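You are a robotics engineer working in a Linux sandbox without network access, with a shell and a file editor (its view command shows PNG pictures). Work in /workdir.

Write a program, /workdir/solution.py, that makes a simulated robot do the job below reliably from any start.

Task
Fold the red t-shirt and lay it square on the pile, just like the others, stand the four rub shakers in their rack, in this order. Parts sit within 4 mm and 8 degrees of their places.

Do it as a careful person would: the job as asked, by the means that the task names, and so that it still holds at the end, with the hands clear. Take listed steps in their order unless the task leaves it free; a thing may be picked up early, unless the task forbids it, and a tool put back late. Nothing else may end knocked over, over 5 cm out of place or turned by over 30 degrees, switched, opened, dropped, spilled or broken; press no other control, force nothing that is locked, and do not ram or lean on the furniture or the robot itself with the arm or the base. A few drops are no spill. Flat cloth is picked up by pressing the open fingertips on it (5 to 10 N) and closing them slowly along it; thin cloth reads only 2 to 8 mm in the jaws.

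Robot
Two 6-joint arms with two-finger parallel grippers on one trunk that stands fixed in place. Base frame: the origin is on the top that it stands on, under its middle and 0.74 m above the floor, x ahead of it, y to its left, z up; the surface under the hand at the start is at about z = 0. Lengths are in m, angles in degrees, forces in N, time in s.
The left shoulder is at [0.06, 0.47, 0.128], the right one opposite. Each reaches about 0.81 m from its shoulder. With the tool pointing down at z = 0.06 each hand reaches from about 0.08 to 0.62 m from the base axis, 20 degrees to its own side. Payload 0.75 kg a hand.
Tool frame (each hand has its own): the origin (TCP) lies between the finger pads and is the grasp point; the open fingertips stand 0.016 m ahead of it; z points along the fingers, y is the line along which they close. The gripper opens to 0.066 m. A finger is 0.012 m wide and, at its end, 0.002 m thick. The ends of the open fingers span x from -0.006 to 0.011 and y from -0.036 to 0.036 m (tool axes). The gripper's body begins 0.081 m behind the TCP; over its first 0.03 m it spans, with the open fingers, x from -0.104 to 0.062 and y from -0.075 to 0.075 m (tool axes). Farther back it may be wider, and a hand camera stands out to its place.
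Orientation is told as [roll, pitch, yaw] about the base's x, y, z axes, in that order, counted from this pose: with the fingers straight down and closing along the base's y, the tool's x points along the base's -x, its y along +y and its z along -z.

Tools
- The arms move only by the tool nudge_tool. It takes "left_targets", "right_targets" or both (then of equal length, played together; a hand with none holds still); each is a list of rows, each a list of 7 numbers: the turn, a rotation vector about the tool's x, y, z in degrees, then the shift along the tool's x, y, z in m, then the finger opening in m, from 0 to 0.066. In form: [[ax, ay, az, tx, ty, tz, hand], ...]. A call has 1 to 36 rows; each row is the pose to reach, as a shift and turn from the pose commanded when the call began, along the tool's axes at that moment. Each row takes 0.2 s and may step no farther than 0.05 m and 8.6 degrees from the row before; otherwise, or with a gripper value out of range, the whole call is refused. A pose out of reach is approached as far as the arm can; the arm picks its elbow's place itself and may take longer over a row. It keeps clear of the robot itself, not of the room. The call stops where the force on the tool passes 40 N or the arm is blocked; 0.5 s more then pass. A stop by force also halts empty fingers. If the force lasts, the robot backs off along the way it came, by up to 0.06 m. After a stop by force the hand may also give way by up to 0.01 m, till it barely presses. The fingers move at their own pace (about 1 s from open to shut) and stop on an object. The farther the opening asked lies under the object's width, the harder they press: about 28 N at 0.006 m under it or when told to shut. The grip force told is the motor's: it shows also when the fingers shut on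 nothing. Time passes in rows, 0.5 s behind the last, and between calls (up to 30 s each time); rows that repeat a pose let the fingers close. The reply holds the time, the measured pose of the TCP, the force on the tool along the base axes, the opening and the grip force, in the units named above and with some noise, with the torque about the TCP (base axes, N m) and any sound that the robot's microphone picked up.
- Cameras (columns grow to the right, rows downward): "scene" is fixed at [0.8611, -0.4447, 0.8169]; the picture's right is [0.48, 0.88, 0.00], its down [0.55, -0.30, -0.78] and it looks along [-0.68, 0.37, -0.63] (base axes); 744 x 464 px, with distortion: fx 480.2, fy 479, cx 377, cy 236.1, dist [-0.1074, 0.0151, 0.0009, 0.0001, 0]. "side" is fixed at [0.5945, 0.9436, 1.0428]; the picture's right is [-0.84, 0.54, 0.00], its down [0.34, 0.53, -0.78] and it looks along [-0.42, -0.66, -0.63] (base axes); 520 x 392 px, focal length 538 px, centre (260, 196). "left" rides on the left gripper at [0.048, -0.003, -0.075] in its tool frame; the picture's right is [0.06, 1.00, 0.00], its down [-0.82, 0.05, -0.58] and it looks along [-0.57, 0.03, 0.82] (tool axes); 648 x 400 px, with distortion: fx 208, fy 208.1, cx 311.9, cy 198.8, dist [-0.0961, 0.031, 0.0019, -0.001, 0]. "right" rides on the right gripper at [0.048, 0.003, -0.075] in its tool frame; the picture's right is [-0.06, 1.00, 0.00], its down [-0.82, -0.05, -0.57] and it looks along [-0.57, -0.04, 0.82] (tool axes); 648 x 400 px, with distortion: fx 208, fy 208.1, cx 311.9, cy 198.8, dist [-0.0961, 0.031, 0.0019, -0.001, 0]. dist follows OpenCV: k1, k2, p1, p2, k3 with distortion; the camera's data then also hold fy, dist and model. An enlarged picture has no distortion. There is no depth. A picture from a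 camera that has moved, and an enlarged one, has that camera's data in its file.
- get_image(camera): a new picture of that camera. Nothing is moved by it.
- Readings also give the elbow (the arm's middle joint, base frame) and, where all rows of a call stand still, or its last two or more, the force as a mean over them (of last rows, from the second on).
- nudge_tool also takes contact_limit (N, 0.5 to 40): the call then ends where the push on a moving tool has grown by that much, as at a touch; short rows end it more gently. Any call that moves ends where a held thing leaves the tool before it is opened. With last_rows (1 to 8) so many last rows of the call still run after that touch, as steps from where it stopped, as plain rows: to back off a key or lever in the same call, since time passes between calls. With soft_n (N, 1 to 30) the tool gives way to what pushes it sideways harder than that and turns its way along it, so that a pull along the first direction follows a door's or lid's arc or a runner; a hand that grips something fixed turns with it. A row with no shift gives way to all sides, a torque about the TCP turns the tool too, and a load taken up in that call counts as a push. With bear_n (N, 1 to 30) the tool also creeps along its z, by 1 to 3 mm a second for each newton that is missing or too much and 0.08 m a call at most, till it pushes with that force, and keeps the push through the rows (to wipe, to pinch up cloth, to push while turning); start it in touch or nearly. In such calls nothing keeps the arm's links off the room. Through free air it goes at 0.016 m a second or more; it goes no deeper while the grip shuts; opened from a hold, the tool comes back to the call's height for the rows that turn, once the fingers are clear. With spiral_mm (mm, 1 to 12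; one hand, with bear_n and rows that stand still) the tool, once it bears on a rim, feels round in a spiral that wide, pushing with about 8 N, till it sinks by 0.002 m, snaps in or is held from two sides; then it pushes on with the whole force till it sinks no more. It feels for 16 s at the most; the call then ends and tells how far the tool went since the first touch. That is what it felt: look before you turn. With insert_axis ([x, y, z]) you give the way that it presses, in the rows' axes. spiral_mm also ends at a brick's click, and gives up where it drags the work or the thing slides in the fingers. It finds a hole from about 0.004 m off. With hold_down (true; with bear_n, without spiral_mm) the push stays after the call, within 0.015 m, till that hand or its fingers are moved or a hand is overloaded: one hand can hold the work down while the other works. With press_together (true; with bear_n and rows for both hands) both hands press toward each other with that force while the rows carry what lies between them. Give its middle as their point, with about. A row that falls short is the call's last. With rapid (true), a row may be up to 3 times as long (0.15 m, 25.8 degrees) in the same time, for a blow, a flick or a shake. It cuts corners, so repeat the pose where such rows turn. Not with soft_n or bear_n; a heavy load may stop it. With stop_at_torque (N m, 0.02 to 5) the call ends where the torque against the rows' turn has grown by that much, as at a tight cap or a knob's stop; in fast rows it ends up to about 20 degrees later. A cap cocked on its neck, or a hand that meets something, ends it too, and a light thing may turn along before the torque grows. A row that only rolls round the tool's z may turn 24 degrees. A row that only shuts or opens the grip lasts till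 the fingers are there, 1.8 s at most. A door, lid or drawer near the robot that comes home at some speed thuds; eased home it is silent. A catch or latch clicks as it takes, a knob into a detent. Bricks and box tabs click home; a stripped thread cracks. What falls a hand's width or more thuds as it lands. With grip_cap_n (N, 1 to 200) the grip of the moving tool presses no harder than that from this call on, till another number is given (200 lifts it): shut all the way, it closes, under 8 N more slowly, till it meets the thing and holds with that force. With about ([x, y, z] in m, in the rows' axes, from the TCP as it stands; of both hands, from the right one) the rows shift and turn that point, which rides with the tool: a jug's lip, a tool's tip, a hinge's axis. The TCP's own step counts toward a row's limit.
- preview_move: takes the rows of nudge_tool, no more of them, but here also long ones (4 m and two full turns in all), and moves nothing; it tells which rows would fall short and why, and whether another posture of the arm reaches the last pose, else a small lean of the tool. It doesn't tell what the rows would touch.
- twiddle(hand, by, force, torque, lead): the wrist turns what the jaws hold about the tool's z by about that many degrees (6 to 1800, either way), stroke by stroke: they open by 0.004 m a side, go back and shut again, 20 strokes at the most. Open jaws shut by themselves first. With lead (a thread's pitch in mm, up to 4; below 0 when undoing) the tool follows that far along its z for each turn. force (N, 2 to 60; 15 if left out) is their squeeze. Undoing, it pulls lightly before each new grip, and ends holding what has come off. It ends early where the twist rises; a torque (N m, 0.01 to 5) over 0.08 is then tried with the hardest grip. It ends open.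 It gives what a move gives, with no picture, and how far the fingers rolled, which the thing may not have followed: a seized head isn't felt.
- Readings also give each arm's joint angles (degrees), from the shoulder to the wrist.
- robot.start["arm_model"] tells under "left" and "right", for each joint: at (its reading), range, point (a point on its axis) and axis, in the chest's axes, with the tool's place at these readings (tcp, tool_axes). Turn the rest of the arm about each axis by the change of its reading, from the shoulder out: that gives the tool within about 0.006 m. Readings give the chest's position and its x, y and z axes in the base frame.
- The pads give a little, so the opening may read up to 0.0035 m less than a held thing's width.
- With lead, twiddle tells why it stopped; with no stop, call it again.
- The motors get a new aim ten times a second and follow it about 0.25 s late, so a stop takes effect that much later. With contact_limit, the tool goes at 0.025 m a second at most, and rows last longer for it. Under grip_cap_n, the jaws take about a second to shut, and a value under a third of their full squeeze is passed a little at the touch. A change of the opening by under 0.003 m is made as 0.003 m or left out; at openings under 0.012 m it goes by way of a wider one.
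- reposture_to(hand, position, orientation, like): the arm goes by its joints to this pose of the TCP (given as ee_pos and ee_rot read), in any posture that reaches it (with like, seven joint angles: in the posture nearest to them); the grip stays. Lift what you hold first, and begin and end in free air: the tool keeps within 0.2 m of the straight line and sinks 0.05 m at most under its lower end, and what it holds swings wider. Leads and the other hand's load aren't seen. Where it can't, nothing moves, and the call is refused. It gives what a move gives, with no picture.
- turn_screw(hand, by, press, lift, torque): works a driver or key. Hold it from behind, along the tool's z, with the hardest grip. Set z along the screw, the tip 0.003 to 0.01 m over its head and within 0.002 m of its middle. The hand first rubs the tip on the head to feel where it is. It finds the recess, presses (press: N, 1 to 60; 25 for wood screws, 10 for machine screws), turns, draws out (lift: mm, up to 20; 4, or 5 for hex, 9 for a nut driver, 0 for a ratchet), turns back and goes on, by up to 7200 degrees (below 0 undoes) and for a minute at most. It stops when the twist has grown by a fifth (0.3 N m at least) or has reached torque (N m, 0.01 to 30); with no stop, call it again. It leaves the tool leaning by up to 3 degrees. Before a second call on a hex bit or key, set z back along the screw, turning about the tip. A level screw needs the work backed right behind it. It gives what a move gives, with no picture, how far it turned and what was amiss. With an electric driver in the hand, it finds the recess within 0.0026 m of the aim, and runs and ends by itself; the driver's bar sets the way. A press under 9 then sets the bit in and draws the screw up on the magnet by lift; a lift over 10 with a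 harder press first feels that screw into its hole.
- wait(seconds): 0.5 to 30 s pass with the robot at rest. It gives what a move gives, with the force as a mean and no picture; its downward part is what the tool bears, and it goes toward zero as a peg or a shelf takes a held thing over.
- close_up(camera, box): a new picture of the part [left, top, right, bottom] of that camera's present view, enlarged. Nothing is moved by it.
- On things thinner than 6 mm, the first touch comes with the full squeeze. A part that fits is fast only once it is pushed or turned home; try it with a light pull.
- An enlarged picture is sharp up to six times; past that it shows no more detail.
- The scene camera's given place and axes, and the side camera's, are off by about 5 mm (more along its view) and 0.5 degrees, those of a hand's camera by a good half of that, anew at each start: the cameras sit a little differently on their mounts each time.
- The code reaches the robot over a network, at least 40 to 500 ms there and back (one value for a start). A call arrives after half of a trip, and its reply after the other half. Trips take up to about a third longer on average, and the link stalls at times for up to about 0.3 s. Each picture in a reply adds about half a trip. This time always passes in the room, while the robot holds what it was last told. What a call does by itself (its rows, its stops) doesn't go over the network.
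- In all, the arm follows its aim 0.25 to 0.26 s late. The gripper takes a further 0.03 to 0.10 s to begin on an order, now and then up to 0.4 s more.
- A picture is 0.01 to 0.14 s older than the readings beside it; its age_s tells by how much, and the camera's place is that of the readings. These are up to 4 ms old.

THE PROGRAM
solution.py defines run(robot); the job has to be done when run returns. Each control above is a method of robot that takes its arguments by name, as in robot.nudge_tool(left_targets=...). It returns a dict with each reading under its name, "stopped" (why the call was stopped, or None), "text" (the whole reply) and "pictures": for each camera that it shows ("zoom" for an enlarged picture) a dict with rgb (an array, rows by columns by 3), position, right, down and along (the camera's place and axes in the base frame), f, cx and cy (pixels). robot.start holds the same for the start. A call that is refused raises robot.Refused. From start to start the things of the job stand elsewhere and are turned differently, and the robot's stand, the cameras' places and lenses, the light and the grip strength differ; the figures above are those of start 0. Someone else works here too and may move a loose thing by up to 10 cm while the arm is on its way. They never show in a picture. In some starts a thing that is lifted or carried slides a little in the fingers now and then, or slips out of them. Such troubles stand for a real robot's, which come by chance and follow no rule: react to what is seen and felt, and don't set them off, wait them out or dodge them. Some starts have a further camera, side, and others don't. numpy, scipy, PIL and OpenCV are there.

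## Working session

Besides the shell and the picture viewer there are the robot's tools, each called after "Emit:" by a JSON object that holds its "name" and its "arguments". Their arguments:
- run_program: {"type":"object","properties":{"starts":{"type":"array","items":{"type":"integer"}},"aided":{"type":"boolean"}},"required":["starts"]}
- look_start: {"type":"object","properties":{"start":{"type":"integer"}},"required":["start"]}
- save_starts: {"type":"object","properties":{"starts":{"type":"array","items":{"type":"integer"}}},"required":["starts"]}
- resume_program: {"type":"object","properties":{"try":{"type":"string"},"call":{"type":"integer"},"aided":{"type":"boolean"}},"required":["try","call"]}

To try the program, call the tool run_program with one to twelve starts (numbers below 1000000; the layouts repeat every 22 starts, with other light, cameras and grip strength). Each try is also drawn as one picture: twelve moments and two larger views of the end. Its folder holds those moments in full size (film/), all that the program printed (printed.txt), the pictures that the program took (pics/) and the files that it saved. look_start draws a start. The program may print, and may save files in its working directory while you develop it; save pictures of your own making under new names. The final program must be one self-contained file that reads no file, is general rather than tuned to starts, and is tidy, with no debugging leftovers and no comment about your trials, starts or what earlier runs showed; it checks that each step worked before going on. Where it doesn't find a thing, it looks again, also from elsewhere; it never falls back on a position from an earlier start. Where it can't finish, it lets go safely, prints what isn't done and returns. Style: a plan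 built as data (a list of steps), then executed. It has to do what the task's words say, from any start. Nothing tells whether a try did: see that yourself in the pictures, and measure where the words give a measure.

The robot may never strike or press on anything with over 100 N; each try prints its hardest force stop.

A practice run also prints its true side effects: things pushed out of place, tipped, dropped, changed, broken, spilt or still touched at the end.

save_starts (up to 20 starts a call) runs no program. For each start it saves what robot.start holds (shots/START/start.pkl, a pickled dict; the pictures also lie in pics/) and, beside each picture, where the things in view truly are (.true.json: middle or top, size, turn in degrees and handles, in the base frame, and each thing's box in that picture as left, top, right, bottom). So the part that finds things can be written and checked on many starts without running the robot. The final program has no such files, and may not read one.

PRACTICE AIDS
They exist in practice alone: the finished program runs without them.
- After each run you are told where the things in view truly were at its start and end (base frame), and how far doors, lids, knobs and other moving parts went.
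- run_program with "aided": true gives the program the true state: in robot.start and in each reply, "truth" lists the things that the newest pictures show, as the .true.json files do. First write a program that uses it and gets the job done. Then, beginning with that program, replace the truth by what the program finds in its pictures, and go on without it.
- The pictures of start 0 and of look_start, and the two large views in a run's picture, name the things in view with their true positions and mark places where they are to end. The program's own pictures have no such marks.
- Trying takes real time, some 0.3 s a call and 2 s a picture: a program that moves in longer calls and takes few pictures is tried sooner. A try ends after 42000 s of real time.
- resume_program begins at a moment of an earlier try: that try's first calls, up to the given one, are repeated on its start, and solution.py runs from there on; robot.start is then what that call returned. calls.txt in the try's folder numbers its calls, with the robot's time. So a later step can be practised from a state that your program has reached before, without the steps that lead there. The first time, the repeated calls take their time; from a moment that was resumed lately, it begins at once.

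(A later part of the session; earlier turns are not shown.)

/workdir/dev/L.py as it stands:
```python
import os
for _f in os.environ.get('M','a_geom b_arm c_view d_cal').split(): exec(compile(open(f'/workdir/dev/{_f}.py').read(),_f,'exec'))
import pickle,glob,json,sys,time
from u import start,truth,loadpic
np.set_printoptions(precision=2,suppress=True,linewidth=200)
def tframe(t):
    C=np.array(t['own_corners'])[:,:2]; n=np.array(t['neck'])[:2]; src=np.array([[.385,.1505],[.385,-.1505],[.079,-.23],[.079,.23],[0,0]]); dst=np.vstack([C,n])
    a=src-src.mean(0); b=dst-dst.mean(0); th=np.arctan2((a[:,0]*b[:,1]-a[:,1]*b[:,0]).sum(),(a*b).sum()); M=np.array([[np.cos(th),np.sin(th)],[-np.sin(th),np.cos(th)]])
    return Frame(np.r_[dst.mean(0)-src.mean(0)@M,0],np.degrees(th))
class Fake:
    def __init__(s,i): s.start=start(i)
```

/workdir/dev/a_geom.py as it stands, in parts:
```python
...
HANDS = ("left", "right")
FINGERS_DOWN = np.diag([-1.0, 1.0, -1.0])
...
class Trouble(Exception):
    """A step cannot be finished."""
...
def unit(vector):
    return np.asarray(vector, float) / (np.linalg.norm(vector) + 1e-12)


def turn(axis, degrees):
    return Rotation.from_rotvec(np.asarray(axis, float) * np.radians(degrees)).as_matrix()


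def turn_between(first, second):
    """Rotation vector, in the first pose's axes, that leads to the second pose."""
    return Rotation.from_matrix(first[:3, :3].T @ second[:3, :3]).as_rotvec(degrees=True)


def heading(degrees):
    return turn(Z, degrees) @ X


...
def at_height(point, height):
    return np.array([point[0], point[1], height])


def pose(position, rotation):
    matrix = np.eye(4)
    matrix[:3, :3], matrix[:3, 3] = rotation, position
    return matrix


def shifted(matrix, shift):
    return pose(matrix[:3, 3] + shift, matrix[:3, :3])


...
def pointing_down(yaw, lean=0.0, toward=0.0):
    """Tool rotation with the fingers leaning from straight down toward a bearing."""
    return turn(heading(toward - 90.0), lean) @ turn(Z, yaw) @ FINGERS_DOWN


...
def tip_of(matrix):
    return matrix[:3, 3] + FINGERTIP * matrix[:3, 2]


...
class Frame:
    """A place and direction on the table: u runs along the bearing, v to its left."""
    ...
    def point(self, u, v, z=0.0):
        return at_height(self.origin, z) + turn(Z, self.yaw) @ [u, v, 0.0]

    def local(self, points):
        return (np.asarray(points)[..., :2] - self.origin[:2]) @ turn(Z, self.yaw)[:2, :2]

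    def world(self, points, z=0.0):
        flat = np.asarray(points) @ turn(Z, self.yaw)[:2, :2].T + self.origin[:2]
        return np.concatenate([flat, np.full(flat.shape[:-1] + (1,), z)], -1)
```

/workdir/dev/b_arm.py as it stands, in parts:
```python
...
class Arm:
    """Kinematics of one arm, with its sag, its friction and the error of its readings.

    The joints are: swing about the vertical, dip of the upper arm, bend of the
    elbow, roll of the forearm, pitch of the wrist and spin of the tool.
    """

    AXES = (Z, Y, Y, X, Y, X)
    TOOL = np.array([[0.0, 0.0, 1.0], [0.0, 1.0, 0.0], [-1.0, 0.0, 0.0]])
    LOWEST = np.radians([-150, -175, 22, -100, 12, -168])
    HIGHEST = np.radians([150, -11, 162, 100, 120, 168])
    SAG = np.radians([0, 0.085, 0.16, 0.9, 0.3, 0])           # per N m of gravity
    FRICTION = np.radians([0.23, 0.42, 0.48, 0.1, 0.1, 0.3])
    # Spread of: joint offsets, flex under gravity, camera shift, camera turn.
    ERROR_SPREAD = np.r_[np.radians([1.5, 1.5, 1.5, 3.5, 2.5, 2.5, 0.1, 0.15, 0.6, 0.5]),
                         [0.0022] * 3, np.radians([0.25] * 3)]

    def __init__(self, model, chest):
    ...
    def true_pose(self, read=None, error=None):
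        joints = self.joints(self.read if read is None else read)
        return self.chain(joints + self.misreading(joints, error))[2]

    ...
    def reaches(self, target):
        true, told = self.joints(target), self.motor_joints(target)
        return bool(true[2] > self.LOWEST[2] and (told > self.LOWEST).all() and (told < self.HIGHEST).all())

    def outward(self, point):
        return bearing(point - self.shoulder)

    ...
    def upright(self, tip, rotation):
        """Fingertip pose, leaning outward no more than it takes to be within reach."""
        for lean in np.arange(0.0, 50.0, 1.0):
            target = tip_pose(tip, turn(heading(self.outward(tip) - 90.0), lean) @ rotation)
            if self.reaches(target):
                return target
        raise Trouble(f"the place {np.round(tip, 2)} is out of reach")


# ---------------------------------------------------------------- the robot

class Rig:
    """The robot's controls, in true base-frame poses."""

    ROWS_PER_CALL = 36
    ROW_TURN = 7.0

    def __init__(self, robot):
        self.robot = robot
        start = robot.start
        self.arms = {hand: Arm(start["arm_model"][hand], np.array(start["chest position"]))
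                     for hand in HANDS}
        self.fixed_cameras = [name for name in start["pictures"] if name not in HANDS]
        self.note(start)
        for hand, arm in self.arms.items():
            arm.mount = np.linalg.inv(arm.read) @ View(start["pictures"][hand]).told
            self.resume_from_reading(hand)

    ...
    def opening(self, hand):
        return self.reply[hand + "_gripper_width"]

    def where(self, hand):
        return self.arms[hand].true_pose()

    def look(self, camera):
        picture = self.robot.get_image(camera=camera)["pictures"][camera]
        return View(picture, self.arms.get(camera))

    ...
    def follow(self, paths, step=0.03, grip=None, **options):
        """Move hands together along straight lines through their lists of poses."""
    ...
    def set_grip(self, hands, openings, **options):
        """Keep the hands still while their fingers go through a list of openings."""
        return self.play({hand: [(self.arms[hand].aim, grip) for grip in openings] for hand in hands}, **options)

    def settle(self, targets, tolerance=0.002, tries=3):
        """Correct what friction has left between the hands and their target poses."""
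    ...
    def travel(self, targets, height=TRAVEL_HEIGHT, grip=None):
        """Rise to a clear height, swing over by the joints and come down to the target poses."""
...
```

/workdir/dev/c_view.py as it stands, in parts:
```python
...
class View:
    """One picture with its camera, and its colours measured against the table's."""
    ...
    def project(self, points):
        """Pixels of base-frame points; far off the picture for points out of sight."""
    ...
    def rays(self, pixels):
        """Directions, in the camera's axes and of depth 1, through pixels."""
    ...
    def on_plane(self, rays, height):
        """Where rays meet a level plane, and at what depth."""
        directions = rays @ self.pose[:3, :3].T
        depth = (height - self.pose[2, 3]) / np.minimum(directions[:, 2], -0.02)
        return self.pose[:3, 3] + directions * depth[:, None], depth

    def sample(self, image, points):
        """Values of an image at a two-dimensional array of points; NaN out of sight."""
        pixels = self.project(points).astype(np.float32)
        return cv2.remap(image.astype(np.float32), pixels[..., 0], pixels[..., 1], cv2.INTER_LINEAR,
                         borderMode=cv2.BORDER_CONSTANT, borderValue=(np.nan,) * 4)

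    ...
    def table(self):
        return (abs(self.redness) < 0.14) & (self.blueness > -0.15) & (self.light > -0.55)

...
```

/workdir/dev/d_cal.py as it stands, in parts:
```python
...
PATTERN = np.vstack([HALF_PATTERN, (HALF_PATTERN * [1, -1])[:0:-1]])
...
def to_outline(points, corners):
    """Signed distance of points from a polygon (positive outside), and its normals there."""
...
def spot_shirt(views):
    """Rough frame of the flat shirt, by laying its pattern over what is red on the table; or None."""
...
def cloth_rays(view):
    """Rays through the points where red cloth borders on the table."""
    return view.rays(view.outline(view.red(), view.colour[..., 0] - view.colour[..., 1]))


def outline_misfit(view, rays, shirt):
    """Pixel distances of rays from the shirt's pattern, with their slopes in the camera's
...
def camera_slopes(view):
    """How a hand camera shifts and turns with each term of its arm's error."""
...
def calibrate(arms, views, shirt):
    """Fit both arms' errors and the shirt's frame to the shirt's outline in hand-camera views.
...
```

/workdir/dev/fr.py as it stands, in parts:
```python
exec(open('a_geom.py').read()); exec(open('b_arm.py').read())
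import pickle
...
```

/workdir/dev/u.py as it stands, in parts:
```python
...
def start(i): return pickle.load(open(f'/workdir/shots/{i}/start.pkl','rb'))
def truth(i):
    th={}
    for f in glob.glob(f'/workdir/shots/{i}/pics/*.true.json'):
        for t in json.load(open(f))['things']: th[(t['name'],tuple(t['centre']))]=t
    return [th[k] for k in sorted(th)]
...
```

```bash
cd /workdir/dev
python3 - <<'E'
import re
s=open('b_arm.py').read()
s=s.replace('''        raise Trouble(f"the place {np.round(tip, 2)} is out of reach")
''','''        raise Trouble(f"the place {np.round(tip, 2)} is out of reach")

    def viewpoint(self, target, distance, rotation):
        """Pose from which the hand camera sees a point past the fingers, leaning as reach demands."""
        for lean in np.arange(0.0, 60.0, 2.0):
            leaning = turn(heading(self.outward(target) - 90.0), lean) @ rotation
            place = pose(target - leaning @ (distance * self.CLEAR_SIGHT + self.mount[:3, 3]), leaning)
            if self.reaches(place):
                return place
        raise Trouble(f"the place {np.round(target, 2)} cannot be looked at")
''')
s=s.replace('''    LOWEST =''','''    CLEAR_SIGHT = unit([-0.11, 0.0, 0.99])                    # middle of what the fingers don't hide
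    LOWEST =''',1)
open('b_arm.py','w').write(s)
E
cat > des.py <<'E'
from L import *
rng=np.random.default_rng(0)
S=[(i,Rig(Fake(i)),tframe([t for t in truth(i) if t['name']=='red t-shirt'][0])) for i in range(22)]
for i,r,T in S:
    sh=[np.array(t['centre']) for t in truth(i) if t['name']=='rub shaker']; d=to_outline(T.local(np.array(sh)),PATTERN)[0]-.023
    p=[t for t in truth(i) if t['name'].startswith('folded')]; p=max(p,key=lambda t:t['centre'][2])
    print(i,T.origin[:2].round(3),round(T.yaw),'gap',np.sort(d)[:2].round(3),'pile',p['centre'][:2],p['yaw'])
cs=[S[k] for k in (0,2)]+[min(S,key=lambda s:s[2].origin[1]),max(S,key=lambda s:s[2].origin[1])]
ed=np.vstack([np.linspace(a,b,max(2,int(np.linalg.norm(b-a)/.004)),endpoint=False) for a,b in zip(PATTERN,np.roll(PATTERN,-1,0))])
def info(c,r,T):
    u,v,d,yaw,lean,tow=c; a=r.arms['left']
    try: P=a.viewpoint(T.point(u,v),d,pointing_down(yaw,lean,tow))
    except Trouble: return None
    body=np.array([[x,y,z,1] for x in(-.104,.07) for y in(-.075,.075) for z in(-.081,-.15)]+[[0,0,.016,1]])@P.T
    if T.local(body)[:,1].min()<.03 or body[:,2].min()<.15 or body[:,0].min()<.08: return None
    V=View.__new__(View); V.arm=a; V.told=P@a.mount; V.pose=V.told; V.focal=np.array([208,208.]); V.centre=np.array([312,199.]); V.lens=np.array([-.0961,.031,0,0,0])
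    px=V.project(T.world(ed,.003)); ok=(px[:,0]>5)&(px[:,0]<640)&(px[:,1]>5)&(px[:,1]<150)&(ed[:,1]>-.16)
    if ok.sum()<20: return None
    w=np.minimum(np.linalg.norm(px-np.roll(px,1,0),axis=1),8)[ok]/2*.1
    m,bc,bs=outline_misfit(V,V.rays(px[ok]),T); J=np.c_[bc@camera_slopes(V),bs]
    wob=np.diag(1/np.r_[[0.0006]*3,[np.radians(0.12)]*3]**2); cp=J.T@(bc*w[:,None])
    return J.T@(J*w[:,None])-cp@np.linalg.inv(bc.T@(bc*w[:,None])+wob)@cp.T
def goal(r,T):
    a=r.arms['left']; G=[]
    for p,yaw in ((T.point(.15,.2,.02),0),(T.point(.38,.08,.02),-90),(np.array([.45,.35,.08]),90),(np.array([.1,.25,.06]),-90),(np.array([.33,.38,.08]),0)):
        P=a.upright(p,pointing_down(yaw)); f=lambda e:np.r_[(a.true_pose(P,e)@[0,0,.03,1])[:3],.1*np.radians(turn_between(P,a.true_pose(P,e)))]
        G.append(np.c_[np.array([(f(e)-f(e*0))/1e-4 for e in np.eye(16)*1e-4]).T,np.zeros((6,3))])
    return np.vstack(G)
C=[];I=[]
while len(C)<350:
    c=(round(rng.uniform(.05,.35),2),round(rng.uniform(0,.2),2),round(rng.uniform(.27,.45),2),int(rng.uniform(-16,6))*10,int(rng.uniform(0,8))*5,int(rng.uniform(-18,18))*10)
    i=[]
    for _,r,T in cs[2:]:
        i.append(info(c,r,T))
        if i[-1] is None: break
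    else: C.append(c); I.append(i)
I=np.array(I); G=[goal(r,T) for _,r,T in cs[2:]]; pr=np.diag(1/np.r_[Arm.ERROR_SPREAD,.004,.004,.012]**2)
def cost(s): return np.sqrt(np.mean([np.trace(g@np.linalg.inv(pr+I[s,k].sum(0))@g.T)/5 for k,g in enumerate(G)]))*1000
for n in (4,5,6,7):
    s=list(rng.choice(len(C),n))
    for it in range(3):
        for j in range(n): s[j]=min(range(len(C)),key=lambda k:cost(s[:j]+[k]+s[j+1:]))
    print(n,round(cost(s),2),'rand',round(np.median([cost(list(rng.choice(len(C),n))) for _ in range(30)]),2),sorted([C[k] for k in s],key=lambda c:c[3]))
E
time python3 des.py
```

```text
0 [ 0.12 -0.06] 2 gap [0.09 0.11] pile [0.355, 0.302] 73.0
1 [0.14 0.04] 2 gap [0.05 0.12] pile [0.391, 0.423] 106.0
2 [ 0.12 -0.06] 2 gap [0.06 0.07] pile [0.39, 0.347] 81.0
3 [ 0.12 -0.07] 2 gap [0.03 0.05] pile [0.394, 0.285] 104.0
4 [0.1  0.03] 2 gap [0.03 0.12] pile [0.368, 0.386] 68.0
5 [0.14 0.04] 1 gap [0.03 0.05] pile [0.392, 0.378] 100.0
6 [0.12 0.04] 2 gap [0.1  0.21] pile [0.389, 0.408] 82.0
7 [ 0.14 -0.06] 2 gap [0.06 0.08] pile [0.39, 0.308] 84.0
8 [ 0.12 -0.11] 2 gap [0.02 0.13] pile [0.391, 0.302] 97.0
9 [0.11 0.04] 3 gap [0.02 0.07] pile [0.394, 0.425] 91.0
10 [ 0.12 -0.06] 2 gap [0.04 0.05] pile [0.377, 0.261] 89.0
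11 [0.14 0.03] 4 gap [0.04 0.07] pile [0.385, 0.395] 101.0
12 [ 0.07 -0.05] 0 gap [-0.02  0.03] pile [0.38, 0.289] 97.0
13 [0.12 0.04] 2 gap [0.07 0.09] pile [0.401, 0.364] 91.0
14 [ 0.12 -0.06] 2 gap [0.07 0.1 ] pile [0.404, 0.277] 92.0
15 [0.12 0.04] 2 gap [0.01 0.08] pile [0.397, 0.41] 86.0
16 [ 0.12 -0.06] 2 gap [0.05 0.14] pile [0.373, 0.321] 89.0
17 [ 0.1  -0.06] 1 gap [0.04 0.05] pile [0.401, 0.294] 100.0
18 [ 0.1  -0.06] 2 gap [0.05 0.07] pile [0.339, 0.263] 86.0
19 [0.09 0.03] 4 gap [0.05 0.06] pile [0.412, 0.427] 91.0
20 [ 0.07 -0.06] 2 gap [0.04 0.07] pile [0.312, 0.296] 92.0
21 [ 0.12 -0.06] 2 gap [0.05 0.1 ] pile [0.363, 0.284] 81.0
4 3.63 rand 4.75 [(0.35, 0.0, 0.36, -120, 35, -80), (0.06, 0.11, 0.41, 0, 35, -90), (0.21, 0.14, 0.33, 10, 25, 10), (0.33, 0.08, 0.3, 30, 35, -160)]
5 3.48 rand 4.31 [(0.21, 0.09, 0.28, -110, 35, -120), (0.06, 0.11, 0.41, 0, 35, -90), (0.09, 0.0, 0.35, 0, 20, -60), (0.3, 0.2, 0.34, 10, 30, -10), (0.33, 0.08, 0.3, 30, 35, -160)]
6 3.35 rand 4.15 [(0.35, 0.0, 0.36, -120, 35, -80), (0.35, 0.16, 0.36, -60, 35, -140), (0.07, 0.16, 0.31, -10, 35, -130), (0.24, 0.11, 0.34, 0, 35, -30), (0.09, 0.0, 0.35, 0, 20, -60), (0.35, 0.18, 0.32, 10, 0, 140)]
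7 3.28 rand 4.02 [(0.07, 0.16, 0.37, -140, 35, -140), (0.35, 0.0, 0.36, -120, 35, -80), (0.06, 0.11, 0.41, 0, 35, -90), (0.24, 0.11, 0.34, 0, 35, -30), (0.21, 0.14, 0.33, 10, 25, 10), (0.33, 0.08, 0.3, 30, 35, -160), (0.23, 0.15, 0.37, 40, 30, -170)]
real	0m13.776s
user	0m13.605s
sys	0m0.235s
```

```bash
cd /workdir/dev; cat > e_cloth.py <<'E'
# ---------------------------------------------------------------- handling cloth

SIDE = {"left": 1, "right": -1}
# Left hand's views of the flat shirt (the right's are mirrored): u, v, distance, yaw, lean, toward.
CALIBRATION_VIEWS = (
    (0.35, 0.00, 0.36, -120, 35, -80), (0.35, 0.16, 0.36, -60, 35, -140), (0.06, 0.11, 0.41, 0, 35, -90),
    (0.09, 0.00, 0.35, 0, 20, -60), (0.21, 0.14, 0.33, 10, 25, 10), (0.33, 0.08, 0.30, 30, 35, -160))


def look_from_both_sides(rig, frame, u, v, distance, yaw, lean, toward):
    """A picture from each hand, each from its own side of a frame."""
    rig.travel({hand: rig.arms[hand].viewpoint(
        frame.point(u, side * v), distance, pointing_down(frame.yaw + side * yaw, lean, frame.yaw + side * toward))
        for hand, side in SIDE.items()})
    return [rig.look(hand) for hand in HANDS]


def cloth_outline(views, height):
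    """Points of the base frame's plane where red cloth borders on the table."""
    points = []
    for view in views:
        seen, depth = view.on_plane(cloth_rays(view), height)
        points.append(seen[depth < 0.7, :2])
    return np.vstack(points)


def track(frame, points, corners, trusted):
    """Move a frame so that the trusted part of a polygon in it meets the outline points."""
    for reach in (0.03, 0.02, 0.012, 0.008, 0.005, 0.003, 0.002, 0.002):
        local = frame.local(points)
        local = local[trusted(local)]
        distance, normals = to_outline(local, corners)
        slopes = np.c_[normals, local[:, 0] * normals[:, 1] - local[:, 1] * normals[:, 0]]
        weighted = slopes / (1 + (distance[:, None] / reach) ** 2) ** 2
        u, v, yaw = np.linalg.solve(weighted.T @ slopes + np.diag([0.5, 0.5, 0.02]), weighted.T @ distance)
        frame = Frame(frame.point(u, v), frame.yaw + np.degrees(yaw))
    return frame


def pinch(rig, targets, opening=0.03, press=7):
    """Press the open fingertips on the cloth and close them; True if each hand holds some."""
    hands = list(targets)
    above = {hand: shifted(target, 0.012 * Z) for hand, target in targets.items()}
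    rig.travel(above, grip=opening)
    rig.settle(above)
    rig.follow({hand: [target] for hand, target in targets.items()}, step=0.006)
    rig.set_grip(hands, [opening] * 4, bear_n=press)
    rig.set_grip(hands, [opening * 0.66, opening * 0.33, 0], bear_n=press)
    rig.follow({hand: [shifted(rig.where(hand), 0.018 * Z)] for hand in hands}, step=0.01)
    return all(rig.opening(hand) > 0.0008 for hand in hands)

E
cat > x_dev.py <<'E'
import pickle
KEYS=__KEYS__
def start_no(robot):
    p=robot.start['pictures']['scene']['position']
    return min(KEYS,key=lambda k:np.abs(np.array(KEYS[k])-p).sum())
LOG=[]
def log(*a):
    s=' '.join(str(np.round(x,3)) if isinstance(x,(np.ndarray,float)) else str(x) for x in a); LOG.append(s); open('log.txt','w').write('\n'.join(LOG)+'\n')
def mosaic(name,views,frame,h=.006,u=(-.06,.44),v=(-.27,.27),res=.001,pts=None,lines=()):
    g=np.stack(np.meshgrid(np.arange(*u,res),np.arange(*v,res),indexing='ij'),-1); W=frame.world(g,h); ims=[]
    for V in views:
        im=np.nan_to_num(V.sample(V.rgb,W)).astype(np.uint8)[...,::-1].copy()
        for a,b in lines: cv2.line(im,*[(int((p[1]-v[0])/res),int((p[0]-u[0])/res)) for p in (a,b)],(0,255,0),1)
        ims.append(im)
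    cv2.imwrite(name+'.png',np.hstack(ims))
def zoom(rig,cam,P,r=.25):
    V=rig.look(cam) if cam in HANDS else rig.fixed[cam]
    px=V.project(np.array([P+[a,b,c] for a in(-r,r) for b in(-r,r) for c in(0,.1)])); H,W=V.rgb.shape[:2]
    box=[max(0,px[:,0].min()),max(0,px[:,1].min()),min(W,px[:,0].max()),min(H,px[:,1].max())]
    try: rig.robot.close_up(camera=cam,box=[int(b) for b in box])
    except Exception as e: log('zoom',e)
def begin(robot):
    rig=Rig(robot); rig.fixed={c:View(robot.start['pictures'][c]) for c in rig.fixed_cameras}
    shirt=spot_shirt([View(p,rig.arms.get(c)) for c,p in robot.start['pictures'].items()])
    views=[v for c in CALIBRATION_VIEWS for v in look_from_both_sides(rig,shirt,*c)]
    shirt,q=calibrate(list(rig.arms.values()),views,shirt); log('cal',shirt.origin,shirt.yaw,np.array(q),rig.reply['clock'])
    return rig,shirt
def state(rig,name,**k): pickle.dump(dict(arms={h:dict(a.__dict__) for h,a in rig.arms.items()},**{n:(v.origin,v.yaw) if isinstance(v,Frame) else v for n,v in k.items()}),open(name+'.pkl','wb'))
E
python3 - <<'E'
from u import *
K={i:[round(float(x),4) for x in start(i)['pictures']['scene']['position']] for i in range(40)}
s=open('x_dev.py').read().replace('__KEYS__',str(K)); open('x_dev.py','w').write(s)
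E
cat > x1.py <<'E'
MID,LOW,UP=(.121,.205),(.150,.187),(.097,.220)
VAR={2:(MID,32,.012,.9,.03),7:(MID,32,.028,.9,.03),13:(LOW,32,0,.9,.03),14:(LOW,32,.015,.9,.03),21:(LOW,0,.0,.9,.03),4:(UP,32,.035,.9,.03),
     20:(MID,32,.02,.6,.03),22:(LOW,32,.008,.6,.03),24:(MID,0,.02,.8,.02),28:(LOW,32,.008,.8,.02),29:((.158,.176),60,.008,.8,.025),33:((.18,.141),0,0,.9,.025)}
def side_fold(rig,shirt,hand,var):
    (u,v),ang,du,k,op=var; s=SIDE[hand]; arm=rig.arms[hand]; F=.09
    R=lambda a:pointing_down(shirt.yaw+s*a)
    ok=pinch(rig,{hand:arm.upright(shirt.point(u,s*v,.004),R(-ang))},op); log(hand,'pinch',ok,rig.opening(hand),shirt.local(tip_of(rig.where(hand))),tip_of(rig.where(hand))[2],rig.reply['clock'])
    d=v-F; a1=min(ang,32)
    path=[arm.upright(shirt.point(u+du*t,s*(v-2*d*t),.012+(k*d-.004)*(1-abs(2*t-1))+.012*t),R(-ang+2*a1*t)) for t in (.25,.5,.75,1)]
    rig.follow({hand:path},step=.02); log('end',rig.opening(hand),shirt.local(tip_of(rig.where(hand))),tip_of(rig.where(hand))[2],rig.reply['clock'])
    zoom(rig,'scene',shirt.point(.18,0),.2)
    rig.set_grip([hand],[.035])
    on=arm.upright(shirt.point(u+du+.012,s*(F-d-.02),.024),R(-ang+2*a1))
    rig.follow({hand:[on,arm.upright(at_height(tip_of(on),.08),on[:3,:3])]},step=.02)
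def run(robot):
    n=start_no(robot); rig,shirt=begin(robot); log(n,VAR[n])
    for k,hand in enumerate(HANDS):
        side_fold(rig,shirt,hand,VAR[n])
        views=look_from_both_sides(rig,shirt,.19,0.0,.42,-90,25,-90); pts=cloth_outline(views,.005); old=shirt
        shirt=track(shirt,pts,PATTERN,(lambda p:(p[:,1]<.04)&(p[:,1]>-.28)&(p[:,0]<.45)) if k==0 else (lambda p:(abs(p[:,1])<.055)&(p[:,0]<.45)))
        log('moved',old.local(shirt.point(.19,0))-[.19,0],shirt.yaw-old.yaw); L=shirt.local(pts)
        for s in (1,-1)[:k+1]: log('fold',s,np.array([np.median(np.r_[L[(abs(L[:,0]-u)<.015)&(L[:,1]*s>.03)&(L[:,1]*s<.16),1]]) for u in (.04,.12,.2,.28,.36)]))
        mosaic('m%d'%k,views,shirt,lines=[((-.06,y),(-.02,y)) for y in(-.09,.09)]+[((.4,y),(.44,y)) for y in(-.09,.09)])
        zoom(rig,'scene',shirt.point(.18,0),.2); state(rig,'s%d'%k,shirt=shirt)
E
./mk a_geom.py b_arm.py c_view.py d_cal.py e_cloth.py x_dev.py x1.py
cat > fake.py <<'E'
"kinematic stand-in for the robot: checks row limits, returns the start's pictures"
from L import *
class Sim:
    class Refused(Exception): pass
    def __init__(s,i):
        s.start=start(i); s.r={k:v for k,v in s.start.items()}; s.n=0; s.rows=0
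        s.P={h:pose(s.r[h+'_ee_pos'],Rotation.from_euler('xyz',s.r[h+'_ee_rot'],degrees=True).as_matrix()@FINGERS_DOWN) for h in HANDS}; s.P0=dict(s.P); s.tr=[]
    def nudge_tool(s,left_targets=None,right_targets=None,**o):
        s.n+=1; P0=dict(s.P); T={h:np.array(t) for h,t in (('left',left_targets),('right',right_targets)) if t is not None}
        for k in range(len(next(iter(T.values())))):
            for h,t in T.items():
                assert 1<=len(t)<=36 and 0<=t[k,6]<=.066
                Q=P0[h]@pose(t[k,3:6],turn(t[k,:3],1)); a=np.linalg.norm(turn_between(s.P[h],Q)); d=np.linalg.norm((Q-s.P[h])[:3,3])
                assert a<8.6 and d<.05,(h,k,a,d)
                s.P[h]=Q; s.r[h+'_gripper_width']=max(t[k,6],.003)
            s.rows+=1; s.tr.append(dict(s.P))
        for h in HANDS: s.r[h+'_ee_pos']=s.P[h][:3,3].tolist(); s.r[h+'_ee_rot']=Rotation.from_matrix(s.P[h][:3,:3]@FINGERS_DOWN).as_euler('xyz',degrees=True).tolist()
        s.r['stopped']=None; s.r['clock']=s.rows*.2+s.n*.7; return dict(s.r)
    def wait(s,seconds): return dict(s.r)
    def get_image(s,camera):
        p=dict(s.start['pictures'][camera])
        if camera in HANDS:
            D=s.P[camera]@np.linalg.inv(s.P0[camera]); p['position']=(D@np.r_[p['position'],1])[:3]
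            for k in('right','down','along'): p[k]=D[:3,:3]@p[k]
            p['rgb']=p['rgb']*0+120
        return {'pictures':{camera:p}}
    def close_up(s,camera,box): return {}
E
mkdir -p /tmp/w; cat > t6.py <<'E'
from fake import *
src=open('/workdir/solution.py').read(); os.chdir('/tmp/w')
for i in map(int,sys.argv[1:]):
    g={'__name__':'__main__'}; exec(compile(src,'sol','exec'),g); g['cloth_outline']=lambda v,h:np.array([[.3,0.],[.31,0]]); g['cloth_rays']=lambda v:np.array([[0,0,1.]]); g['track']=lambda f,*a:f
    r=Sim(i); g['run'](r); print(i,r.n,r.rows,'min sep',min(np.linalg.norm((t['left']-t['right'])[:3,3]) for t in r.tr).round(3))
E
python3 -W ignore t6.py 2 4 20 33 && cat /tmp/w/log.txt
```

```text
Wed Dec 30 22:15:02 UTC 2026
2 30 216 min sep 0.162
4 30 221 min sep 0.16
20 30 214 min sep 0.161
33 30 192 min sep 0.162
cal [0.14 0.03 0.  ] 2.717 [0. 0.] 17.2
33 ((0.18, 0.141), 0, 0, 0.9, 0.025)
left pinch True 0.003 [0.18 0.14] 0.022 28.4
end 0.003 [0.18 0.04] 0.018 30.7
moved [0. 0.] 0.0
fold 1 [nan nan nan nan nan]
right pinch True 0.003 [ 0.18 -0.14] 0.022 50.6
end 0.003 [ 0.18 -0.04] 0.017 52.9
moved [0. 0.] 0.0
fold 1 [nan nan nan nan nan]
fold -1 [nan nan nan nan nan]
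```

Emit:
{"name": "run_program", "arguments": {"starts": [2,7,13,14,21,4,20,22,24,28,29,33]}}

```text
start 2: the program ran to its end; ended at 62 s after 46 calls; force stops 0; side effects: none; picture: runs/007_start2/film.png
truly, at the start (base frame, m): red t-shirt middle [0.305, -0.05, 0.002], its own corners (two of the hem, then the upper outer ends) [[0.505, 0.107, 0.002], [0.515, -0.194, 0.003], [0.212, -0.284, 0.003], [0.196, 0.176, 0.003]], the middle of its top edge [0.125, -0.057, 0.002], 100% lying open; rub shaker middle [0.198, -0.483, 0.046], turned -76.0 degrees; rub shaker middle [0.199, -0.374, 0.046], turned -17.0 degrees; rub shaker middle [0.111, 0.206, 0.046], turned -147.0 degrees; rub shaker middle [0.11, 0.336, 0.046], turned 127.0 degrees; folded red t-shirt middle [0.39, 0.347, 0.051], turned 81.0 degrees; folded red t-shirt middle [0.397, 0.346, 0.03], turned 82.0 degrees; display rack middle [0.36, -0.395, 0.014], turned 90.0 degrees; folded red t-shirt middle [0.392, 0.353, 0.01], turned 79.0 degrees
truly, at the end (base frame, m): red t-shirt middle [0.312, -0.047, 0.008], its own corners (two of the hem, then the upper outer ends) [[0.511, 0.05, 0.01], [0.477, -0.189, 0.003], [0.245, 0.024, 0.034], [0.249, -0.103, 0.02]], the middle of its top edge [0.129, -0.06, 0.002], 55% lying open; rub shaker middle [0.198, -0.483, 0.046], turned -76.0 degrees; rub shaker middle [0.199, -0.374, 0.046], turned -17.0 degrees; rub shaker middle [0.111, 0.206, 0.046], turned -147.0 degrees; rub shaker middle [0.11, 0.336, 0.046], turned 127.0 degrees; folded red t-shirt middle [0.39, 0.347, 0.051], turned 81.0 degrees; display rack middle [0.36, -0.395, 0.014], turned 90.0 degrees; folded red t-shirt middle [0.397, 0.346, 0.03], turned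 82.0 degrees; folded red t-shirt middle [0.392, 0.353, 0.01], turned 79.0 degrees

start 7: the program ran to its end; ended at 74 s after 48 calls; force stops 0; side effects: none; picture: runs/007_start7/film.png
truly, at the start (base frame, m): red t-shirt middle [0.319, -0.055, 0.002], its own corners (two of the hem, then the upper outer ends) [[0.52, 0.101, 0.002], [0.528, -0.2, 0.002], [0.224, -0.288, 0.003], [0.212, 0.172, 0.003]], the middle of its top edge [0.139, -0.06, 0.002], 100% lying open; rub shaker middle [0.066, -0.306, 0.046], turned -34.0 degrees; rub shaker middle [0.21, -0.403, 0.046], turned 54.0 degrees; rub shaker middle [0.054, 0.335, 0.046], turned 129.0 degrees; rub shaker middle [0.125, 0.191, 0.046], turned 137.0 degrees; display rack middle [0.36, -0.395, 0.014], turned 90.0 degrees; folded red t-shirt middle [0.39, 0.308, 0.051], turned 84.0 degrees; folded red t-shirt middle [0.396, 0.308, 0.03], turned 85.0 degrees; folded red t-shirt middle [0.391, 0.314, 0.01], turned 82.0 degrees
truly, at the end (base frame, m): red t-shirt middle [0.331, -0.055, 0.007], its own corners (two of the hem, then the upper outer ends) [[0.521, 0.07, 0.024], [0.534, -0.15, 0.014], [0.275, 0.02, 0.03], [0.292, -0.118, 0.018]], the middle of its top edge [0.144, -0.07, 0.002], 54% lying open; rub shaker middle [0.066, -0.306, 0.046], turned -34.0 degrees; rub shaker middle [0.21, -0.403, 0.046], turned 54.0 degrees; rub shaker middle [0.054, 0.335, 0.046], turned 129.0 degrees; rub shaker middle [0.125, 0.191, 0.046], turned 137.0 degrees; folded red t-shirt middle [0.39, 0.308, 0.051], turned 84.0 degrees; folded red t-shirt middle [0.396, 0.308, 0.03], turned 85.0 degrees; display rack middle [0.36, -0.395, 0.014], turned 90.0 degrees; folded red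 t-shirt middle [0.391, 0.314, 0.01], turned 82.0 degrees

start 13: the program ran to its end; ended at 91 s after 46 calls; force stops 0; side effects: none; picture: runs/007_start13/film.png
truly, at the start (base frame, m): red t-shirt middle [0.305, 0.05, 0.002], its own corners (two of the hem, then the upper outer ends) [[0.505, 0.207, 0.002], [0.515, -0.094, 0.003], [0.212, -0.184, 0.003], [0.196, 0.276, 0.003]], the middle of its top edge [0.125, 0.043, 0.002], 100% lying open; rub shaker middle [0.159, -0.35, 0.046], turned 138.0 degrees; rub shaker middle [0.108, -0.192, 0.046], turned -15.0 degrees; rub shaker middle [0.322, 0.53, 0.046], turned -139.0 degrees; rub shaker middle [0.082, 0.305, 0.046], turned -93.0 degrees; display rack middle [0.36, -0.295, 0.014], turned 90.0 degrees; folded red t-shirt middle [0.401, 0.364, 0.051], turned 91.0 degrees; folded red t-shirt middle [0.407, 0.363, 0.03], turned 92.0 degrees; folded red t-shirt middle [0.4, 0.369, 0.01], turned 89.0 degrees
truly, at the end (base frame, m): red t-shirt middle [0.313, 0.049, 0.009], its own corners (two of the hem, then the upper outer ends) [[0.472, 0.191, 0.009], [0.484, -0.078, 0.012], [0.218, 0.07, 0.032], [0.232, -0.008, 0.024]], the middle of its top edge [0.132, 0.037, 0.002], 53% lying open; rub shaker middle [0.159, -0.35, 0.046], turned 138.0 degrees; rub shaker middle [0.108, -0.192, 0.046], turned -15.0 degrees; rub shaker middle [0.322, 0.53, 0.046], turned -139.0 degrees; rub shaker middle [0.082, 0.305, 0.046], turned -93.0 degrees; folded red t-shirt middle [0.401, 0.364, 0.051], turned 91.0 degrees; folded red t-shirt middle [0.407, 0.363, 0.03], turned 92.0 degrees; folded red t-shirt middle [0.4, 0.369, 0.01], turned 89.0 degrees; display rack middle [0.36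, -0.295, 0.014], turned 90.0 degrees

start 14: the program ran to its end; ended at 64 s after 47 calls; force stops 0; side effects: none; picture: runs/007_start14/film.png
truly, at the start (base frame, m): red t-shirt middle [0.305, -0.05, 0.002], its own corners (two of the hem, then the upper outer ends) [[0.505, 0.108, 0.002], [0.515, -0.194, 0.003], [0.212, -0.284, 0.003], [0.196, 0.176, 0.003]], the middle of its top edge [0.125, -0.056, 0.002], 100% lying open; rub shaker middle [0.232, -0.478, 0.046], turned 170.0 degrees; rub shaker middle [0.157, -0.369, 0.046], turned -166.0 degrees; rub shaker middle [0.212, 0.449, 0.046], turned 123.0 degrees; rub shaker middle [0.121, 0.278, 0.046], turned -7.0 degrees; display rack middle [0.36, -0.395, 0.014], turned 90.0 degrees; folded red t-shirt middle [0.404, 0.277, 0.051], turned 92.0 degrees; folded red t-shirt middle [0.409, 0.275, 0.03], turned 93.0 degrees; folded red t-shirt middle [0.403, 0.282, 0.01], turned 90.0 degrees
truly, at the end (base frame, m): red t-shirt middle [0.318, -0.051, 0.009], its own corners (two of the hem, then the upper outer ends) [[0.514, 0.056, 0.013], [0.523, -0.138, 0.011], [0.233, -0.015, 0.039], [0.235, -0.079, 0.016]], the middle of its top edge [0.133, -0.065, 0.002], 52% lying open; rub shaker middle [0.232, -0.478, 0.046], turned 170.0 degrees; rub shaker middle [0.157, -0.369, 0.046], turned -166.0 degrees; rub shaker middle [0.212, 0.449, 0.046], turned 123.0 degrees; rub shaker middle [0.121, 0.278, 0.046], turned -7.0 degrees; folded red t-shirt middle [0.404, 0.277, 0.051], turned 92.0 degrees; folded red t-shirt middle [0.409, 0.275, 0.03], turned 93.0 degrees; folded red t-shirt middle [0.403, 0.282, 0.01], turned 90.0 degrees; display rack middle [0.36, -0.395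, 0.014], turned 90.0 degrees

start 21: the program ran to its end; ended at 74 s after 47 calls; force stops 0; side effects: none; picture: runs/007_start21/film.png
truly, at the start (base frame, m): red t-shirt middle [0.295, -0.048, 0.002], its own corners (two of the hem, then the upper outer ends) [[0.495, 0.109, 0.002], [0.505, -0.192, 0.002], [0.202, -0.282, 0.003], [0.186, 0.178, 0.003]], the middle of its top edge [0.115, -0.055, 0.002], 100% lying open; rub shaker middle [0.136, -0.321, 0.046], turned -69.0 degrees; rub shaker middle [0.248, -0.574, 0.046], turned -96.0 degrees; rub shaker middle [0.195, 0.406, 0.046], turned -167.0 degrees; rub shaker middle [0.097, 0.26, 0.046], turned -81.0 degrees; display rack middle [0.36, -0.395, 0.014], turned 90.0 degrees; folded red t-shirt middle [0.363, 0.284, 0.051], turned 81.0 degrees; folded red t-shirt middle [0.37, 0.283, 0.03], turned 82.0 degrees; folded red t-shirt middle [0.365, 0.29, 0.01], turned 80.0 degrees
truly, at the end (base frame, m): red t-shirt middle [0.297, -0.045, 0.009], its own corners (two of the hem, then the upper outer ends) [[0.464, 0.063, 0.014], [0.46, -0.163, 0.01], [0.235, -0.086, 0.019], [0.262, -0.001, 0.026]], the middle of its top edge [0.118, -0.058, 0.002], 51% lying open; rub shaker middle [0.136, -0.321, 0.046], turned -69.0 degrees; rub shaker middle [0.248, -0.574, 0.046], turned -96.0 degrees; rub shaker middle [0.195, 0.406, 0.046], turned -167.0 degrees; rub shaker middle [0.097, 0.26, 0.046], turned -81.0 degrees; folded red t-shirt middle [0.363, 0.284, 0.051], turned 81.0 degrees; folded red t-shirt middle [0.37, 0.283, 0.03], turned 82.0 degrees; folded red t-shirt middle [0.365, 0.29, 0.01], turned 80.0 degrees; display rack middle [0.36, -0.395, 0.014], turned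 90.0 degrees

start 4: the program ran to its end; ended at 74 s after 46 calls; force stops 0; side effects: none; picture: runs/007_start4/film.png
truly, at the start (base frame, m): red t-shirt middle [0.279, 0.039, 0.002], its own corners (two of the hem, then the upper outer ends) [[0.479, 0.196, 0.002], [0.489, -0.105, 0.002], [0.185, -0.194, 0.003], [0.171, 0.266, 0.003]], the middle of its top edge [0.099, 0.033, 0.002], 100% lying open; rub shaker middle [0.111, -0.325, 0.046], turned 63.0 degrees; rub shaker middle [0.219, -0.252, 0.046], turned -172.0 degrees; rub shaker middle [0.244, 0.577, 0.046], turned -36.0 degrees; rub shaker middle [0.191, 0.43, 0.046], turned -39.0 degrees; folded red t-shirt middle [0.368, 0.386, 0.051], turned 68.0 degrees; display rack middle [0.36, -0.295, 0.014], turned 90.0 degrees; folded red t-shirt middle [0.377, 0.384, 0.03], turned 69.0 degrees; folded red t-shirt middle [0.373, 0.392, 0.01], turned 67.0 degrees
truly, at the end (base frame, m): red t-shirt middle [0.29, 0.042, 0.007], its own corners (two of the hem, then the upper outer ends) [[0.483, 0.172, 0.025], [0.49, -0.06, 0.016], [0.236, 0.112, 0.026], [0.247, 0.006, 0.015]], the middle of its top edge [0.102, 0.035, 0.002], 58% lying open; rub shaker middle [0.111, -0.325, 0.046], turned 63.0 degrees; rub shaker middle [0.219, -0.252, 0.046], turned -172.0 degrees; rub shaker middle [0.244, 0.577, 0.046], turned -36.0 degrees; rub shaker middle [0.191, 0.43, 0.046], turned -39.0 degrees; folded red t-shirt middle [0.368, 0.386, 0.051], turned 68.0 degrees; folded red t-shirt middle [0.377, 0.384, 0.03], turned 69.0 degrees; folded red t-shirt middle [0.373, 0.392, 0.01], turned 67.0 degrees; display rack middle [0.36, -0.295, 0.014], turned 90.0 degrees

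start 20: the program ran to its end; ended at 74 s after 47 calls; force stops 0; side effects: none; picture: runs/007_start20/film.png
truly, at the start (base frame, m): red t-shirt middle [0.255, -0.05, 0.002], its own corners (two of the hem, then the upper outer ends) [[0.455, 0.108, 0.002], [0.465, -0.194, 0.003], [0.162, -0.284, 0.003], [0.146, 0.176, 0.003]], the middle of its top edge [0.075, -0.056, 0.002], 100% lying open; rub shaker middle [0.038, -0.332, 0.046], turned 63.0 degrees; rub shaker middle [0.073, -0.253, 0.046], turned -136.0 degrees; rub shaker middle [0.033, 0.16, 0.046], turned -104.0 degrees; rub shaker middle [0.069, 0.27, 0.046], turned -106.0 degrees; display rack middle [0.31, -0.395, 0.014], turned 90.0 degrees; folded red t-shirt middle [0.312, 0.296, 0.051], turned 92.0 degrees; folded red t-shirt middle [0.318, 0.295, 0.03], turned 93.0 degrees; folded red t-shirt middle [0.311, 0.302, 0.01], turned 91.0 degrees
truly, at the end (base frame, m): red t-shirt middle [0.265, -0.049, 0.007], its own corners (two of the hem, then the upper outer ends) [[0.464, 0.056, 0.013], [0.469, -0.138, 0.013], [0.198, 0.018, 0.031], [0.215, -0.112, 0.016]], the middle of its top edge [0.079, -0.057, 0.002], 55% lying open; rub shaker middle [0.038, -0.332, 0.046], turned 63.0 degrees; rub shaker middle [0.073, -0.253, 0.046], turned -136.0 degrees; rub shaker middle [0.033, 0.16, 0.046], turned -104.0 degrees; rub shaker middle [0.069, 0.27, 0.046], turned -106.0 degrees; folded red t-shirt middle [0.312, 0.296, 0.051], turned 92.0 degrees; folded red t-shirt middle [0.318, 0.295, 0.03], turned 93.0 degrees; folded red t-shirt middle [0.311, 0.302, 0.01], turned 91.0 degrees; display rack middle [0.31, -0.395, 0.014], turned 90.0 degrees

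start 22: the program ran to its end; ended at 72 s after 47 calls; force stops 0; side effects: none; picture: runs/007_start22/film.png
truly, at the start (base frame, m): red t-shirt middle [0.305, -0.05, 0.002], its own corners (two of the hem, then the upper outer ends) [[0.505, 0.108, 0.002], [0.515, -0.194, 0.003], [0.212, -0.284, 0.003], [0.196, 0.176, 0.003]], the middle of its top edge [0.125, -0.056, 0.002], 100% lying open; rub shaker middle [0.208, -0.424, 0.046], turned 27.0 degrees; rub shaker middle [0.227, -0.565, 0.046], turned 57.0 degrees; rub shaker middle [0.006, 0.283, 0.046], turned -51.0 degrees; rub shaker middle [0.117, 0.256, 0.046], turned -150.0 degrees; display rack middle [0.36, -0.395, 0.014], turned 90.0 degrees; folded red t-shirt middle [0.354, 0.302, 0.051], turned 73.0 degrees; folded red t-shirt middle [0.363, 0.301, 0.03], turned 74.0 degrees; folded red t-shirt middle [0.359, 0.308, 0.01], turned 71.0 degrees
truly, at the end (base frame, m): red t-shirt middle [0.315, -0.051, 0.007], its own corners (two of the hem, then the upper outer ends) [[0.513, 0.048, 0.007], [0.52, -0.136, 0.014], [0.229, -0.022, 0.031], [0.257, -0.107, 0.02]], the middle of its top edge [0.13, -0.058, 0.002], 54% lying open; rub shaker middle [0.208, -0.424, 0.046], turned 27.0 degrees; rub shaker middle [0.227, -0.565, 0.046], turned 57.0 degrees; rub shaker middle [0.006, 0.283, 0.046], turned -51.0 degrees; rub shaker middle [0.117, 0.256, 0.046], turned -150.0 degrees; folded red t-shirt middle [0.354, 0.302, 0.051], turned 73.0 degrees; folded red t-shirt middle [0.363, 0.301, 0.03], turned 74.0 degrees; folded red t-shirt middle [0.359, 0.308, 0.01], turned 71.0 degrees; display rack middle [0.36, -0.395, 0.014], turned 90.0 degrees

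start 24: the program ran to its end; ended at 63 s after 44 calls; force stops 0; side effects: none; picture: runs/007_start24/film.png
truly, at the start (base frame, m): red t-shirt middle [0.305, -0.05, 0.002], its own corners (two of the hem, then the upper outer ends) [[0.505, 0.107, 0.002], [0.515, -0.194, 0.003], [0.212, -0.284, 0.003], [0.196, 0.176, 0.003]], the middle of its top edge [0.125, -0.057, 0.002], 100% lying open; rub shaker middle [0.198, -0.483, 0.046], turned -76.0 degrees; rub shaker middle [0.199, -0.374, 0.046], turned -17.0 degrees; rub shaker middle [0.111, 0.206, 0.046], turned -147.0 degrees; rub shaker middle [0.11, 0.336, 0.046], turned 127.0 degrees; folded red t-shirt middle [0.39, 0.347, 0.051], turned 81.0 degrees; folded red t-shirt middle [0.397, 0.346, 0.03], turned 82.0 degrees; folded red t-shirt middle [0.392, 0.353, 0.01], turned 79.0 degrees; display rack middle [0.36, -0.395, 0.014], turned 90.0 degrees
truly, at the end (base frame, m): red t-shirt middle [0.305, -0.05, 0.002], its own corners (two of the hem, then the upper outer ends) [[0.504, 0.107, 0.002], [0.514, -0.193, 0.002], [0.213, -0.276, 0.002], [0.203, 0.173, 0.004]], the middle of its top edge [0.126, -0.056, 0.002], 100% lying open; rub shaker middle [0.198, -0.483, 0.046], turned -76.0 degrees; rub shaker middle [0.199, -0.374, 0.046], turned -17.0 degrees; rub shaker middle [0.111, 0.206, 0.046], turned -147.0 degrees; rub shaker middle [0.11, 0.336, 0.046], turned 127.0 degrees; folded red t-shirt middle [0.39, 0.347, 0.051], turned 81.0 degrees; display rack middle [0.36, -0.395, 0.014], turned 90.0 degrees; folded red t-shirt middle [0.397, 0.346, 0.03], turned 82.0 degrees; folded red t-shirt middle [0.392, 0.353, 0.01], turned 79.0 degrees
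  return _methods._mean(a, axis=axis, dtype=dtype,
  ret = ret.dtype.type(ret / rcount)

start 28: the program ran to its end; ended at 70 s after 47 calls; force stops 0; side effects: none; picture: runs/007_start28/film.png
truly, at the start (base frame, m): red t-shirt middle [0.305, 0.05, 0.002], its own corners (two of the hem, then the upper outer ends) [[0.505, 0.207, 0.002], [0.515, -0.094, 0.003], [0.212, -0.184, 0.003], [0.196, 0.276, 0.003]], the middle of its top edge [0.125, 0.043, 0.002], 100% lying open; rub shaker middle [0.351, -0.422, 0.046], turned 36.0 degrees; rub shaker middle [0.027, -0.323, 0.046], turned -27.0 degrees; rub shaker middle [0.209, 0.529, 0.046], turned 155.0 degrees; rub shaker middle [0.032, 0.225, 0.046], turned -40.0 degrees; display rack middle [0.36, -0.295, 0.014], turned 90.0 degrees; folded red t-shirt middle [0.389, 0.408, 0.051], turned 82.0 degrees; folded red t-shirt middle [0.396, 0.408, 0.03], turned 84.0 degrees; folded red t-shirt middle [0.391, 0.414, 0.01], turned 81.0 degrees
truly, at the end (base frame, m): red t-shirt middle [0.315, 0.053, 0.009], its own corners (two of the hem, then the upper outer ends) [[0.515, 0.146, 0.008], [0.521, -0.028, 0.008], [0.282, 0.045, 0.046], [0.245, 0.039, 0.016]], the middle of its top edge [0.131, 0.044, 0.002], 54% lying open; rub shaker middle [0.351, -0.422, 0.046], turned 36.0 degrees; rub shaker middle [0.027, -0.323, 0.046], turned -27.0 degrees; rub shaker middle [0.209, 0.529, 0.046], turned 155.0 degrees; rub shaker middle [0.032, 0.225, 0.046], turned -40.0 degrees; folded red t-shirt middle [0.389, 0.408, 0.051], turned 82.0 degrees; folded red t-shirt middle [0.396, 0.408, 0.03], turned 84.0 degrees; folded red t-shirt middle [0.391, 0.414, 0.01], turned 81.0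 degrees; display rack middle [0.36, -0.295, 0.014], turned 90.0 degrees

start 29: the program ran to its end; ended at 64 s after 45 calls; force stops 0; side effects: none; picture: runs/007_start29/film.png
truly, at the start (base frame, m): red t-shirt middle [0.319, -0.055, 0.002], its own corners (two of the hem, then the upper outer ends) [[0.52, 0.101, 0.002], [0.528, -0.2, 0.002], [0.224, -0.288, 0.003], [0.212, 0.172, 0.003]], the middle of its top edge [0.139, -0.06, 0.002], 100% lying open; rub shaker middle [0.066, -0.306, 0.046], turned -34.0 degrees; rub shaker middle [0.21, -0.403, 0.046], turned 54.0 degrees; rub shaker middle [0.054, 0.335, 0.046], turned 129.0 degrees; rub shaker middle [0.125, 0.191, 0.046], turned 137.0 degrees; display rack middle [0.36, -0.395, 0.014], turned 90.0 degrees; folded red t-shirt middle [0.39, 0.308, 0.051], turned 84.0 degrees; folded red t-shirt middle [0.396, 0.308, 0.03], turned 85.0 degrees; folded red t-shirt middle [0.391, 0.314, 0.01], turned 82.0 degrees
truly, at the end (base frame, m): red t-shirt middle [0.331, -0.054, 0.008], its own corners (two of the hem, then the upper outer ends) [[0.528, 0.053, 0.015], [0.534, -0.137, 0.011], [0.307, -0.124, 0.025], [0.32, 0.007, 0.024]], the middle of its top edge [0.146, -0.066, 0.002], 57% lying open; rub shaker middle [0.066, -0.306, 0.046], turned -34.0 degrees; rub shaker middle [0.21, -0.403, 0.046], turned 54.0 degrees; rub shaker middle [0.054, 0.335, 0.046], turned 129.0 degrees; rub shaker middle [0.125, 0.191, 0.046], turned 137.0 degrees; folded red t-shirt middle [0.39, 0.308, 0.051], turned 84.0 degrees; folded red t-shirt middle [0.396, 0.308, 0.03], turned 85.0 degrees; display rack middle [0.36, -0.395, 0.014], turned 90.0 degrees; folded red t-shirt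 middle [0.391, 0.314, 0.01], turned 82.0 degrees

start 33: the program ran to its end; ended at 71 s after 47 calls; force stops 0; side effects: none; picture: runs/007_start33/film.png
truly, at the start (base frame, m): red t-shirt middle [0.322, 0.047, 0.002], its own corners (two of the hem, then the upper outer ends) [[0.516, 0.212, 0.002], [0.538, -0.089, 0.002], [0.238, -0.19, 0.003], [0.205, 0.269, 0.003]], the middle of its top edge [0.143, 0.033, 0.002], 100% lying open; rub shaker middle [0.223, -0.428, 0.046], turned 159.0 degrees; rub shaker middle [0.187, -0.272, 0.046], turned -45.0 degrees; rub shaker middle [0.103, 0.311, 0.046], turned 71.0 degrees; rub shaker middle [0.185, 0.342, 0.046], turned -56.0 degrees; display rack middle [0.36, -0.295, 0.014], turned 90.0 degrees; folded red t-shirt middle [0.385, 0.394, 0.051], turned 101.0 degrees; folded red t-shirt middle [0.392, 0.392, 0.03], turned 103.0 degrees; folded red t-shirt middle [0.384, 0.396, 0.01], turned 100.0 degrees
truly, at the end (base frame, m): red t-shirt middle [0.329, 0.052, 0.008], its own corners (two of the hem, then the upper outer ends) [[0.477, 0.205, 0.002], [0.507, -0.069, 0.019], [0.327, -0.083, 0.001], [0.299, 0.19, 0.002]], the middle of its top edge [0.147, 0.039, 0.002], 68% lying open; rub shaker middle [0.223, -0.428, 0.046], turned 159.0 degrees; rub shaker middle [0.187, -0.272, 0.046], turned -45.0 degrees; rub shaker middle [0.103, 0.311, 0.046], turned 71.0 degrees; rub shaker middle [0.185, 0.342, 0.046], turned -56.0 degrees; folded red t-shirt middle [0.385, 0.394, 0.051], turned 101.0 degrees; folded red t-shirt middle [0.392, 0.392, 0.03], turned 103.0 degrees; folded red t-shirt middle [0.384, 0.396, 0.01], turned 100.0 degrees; display rack middle [0.36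, -0.295, 0.014], turned 90.0 degrees
```

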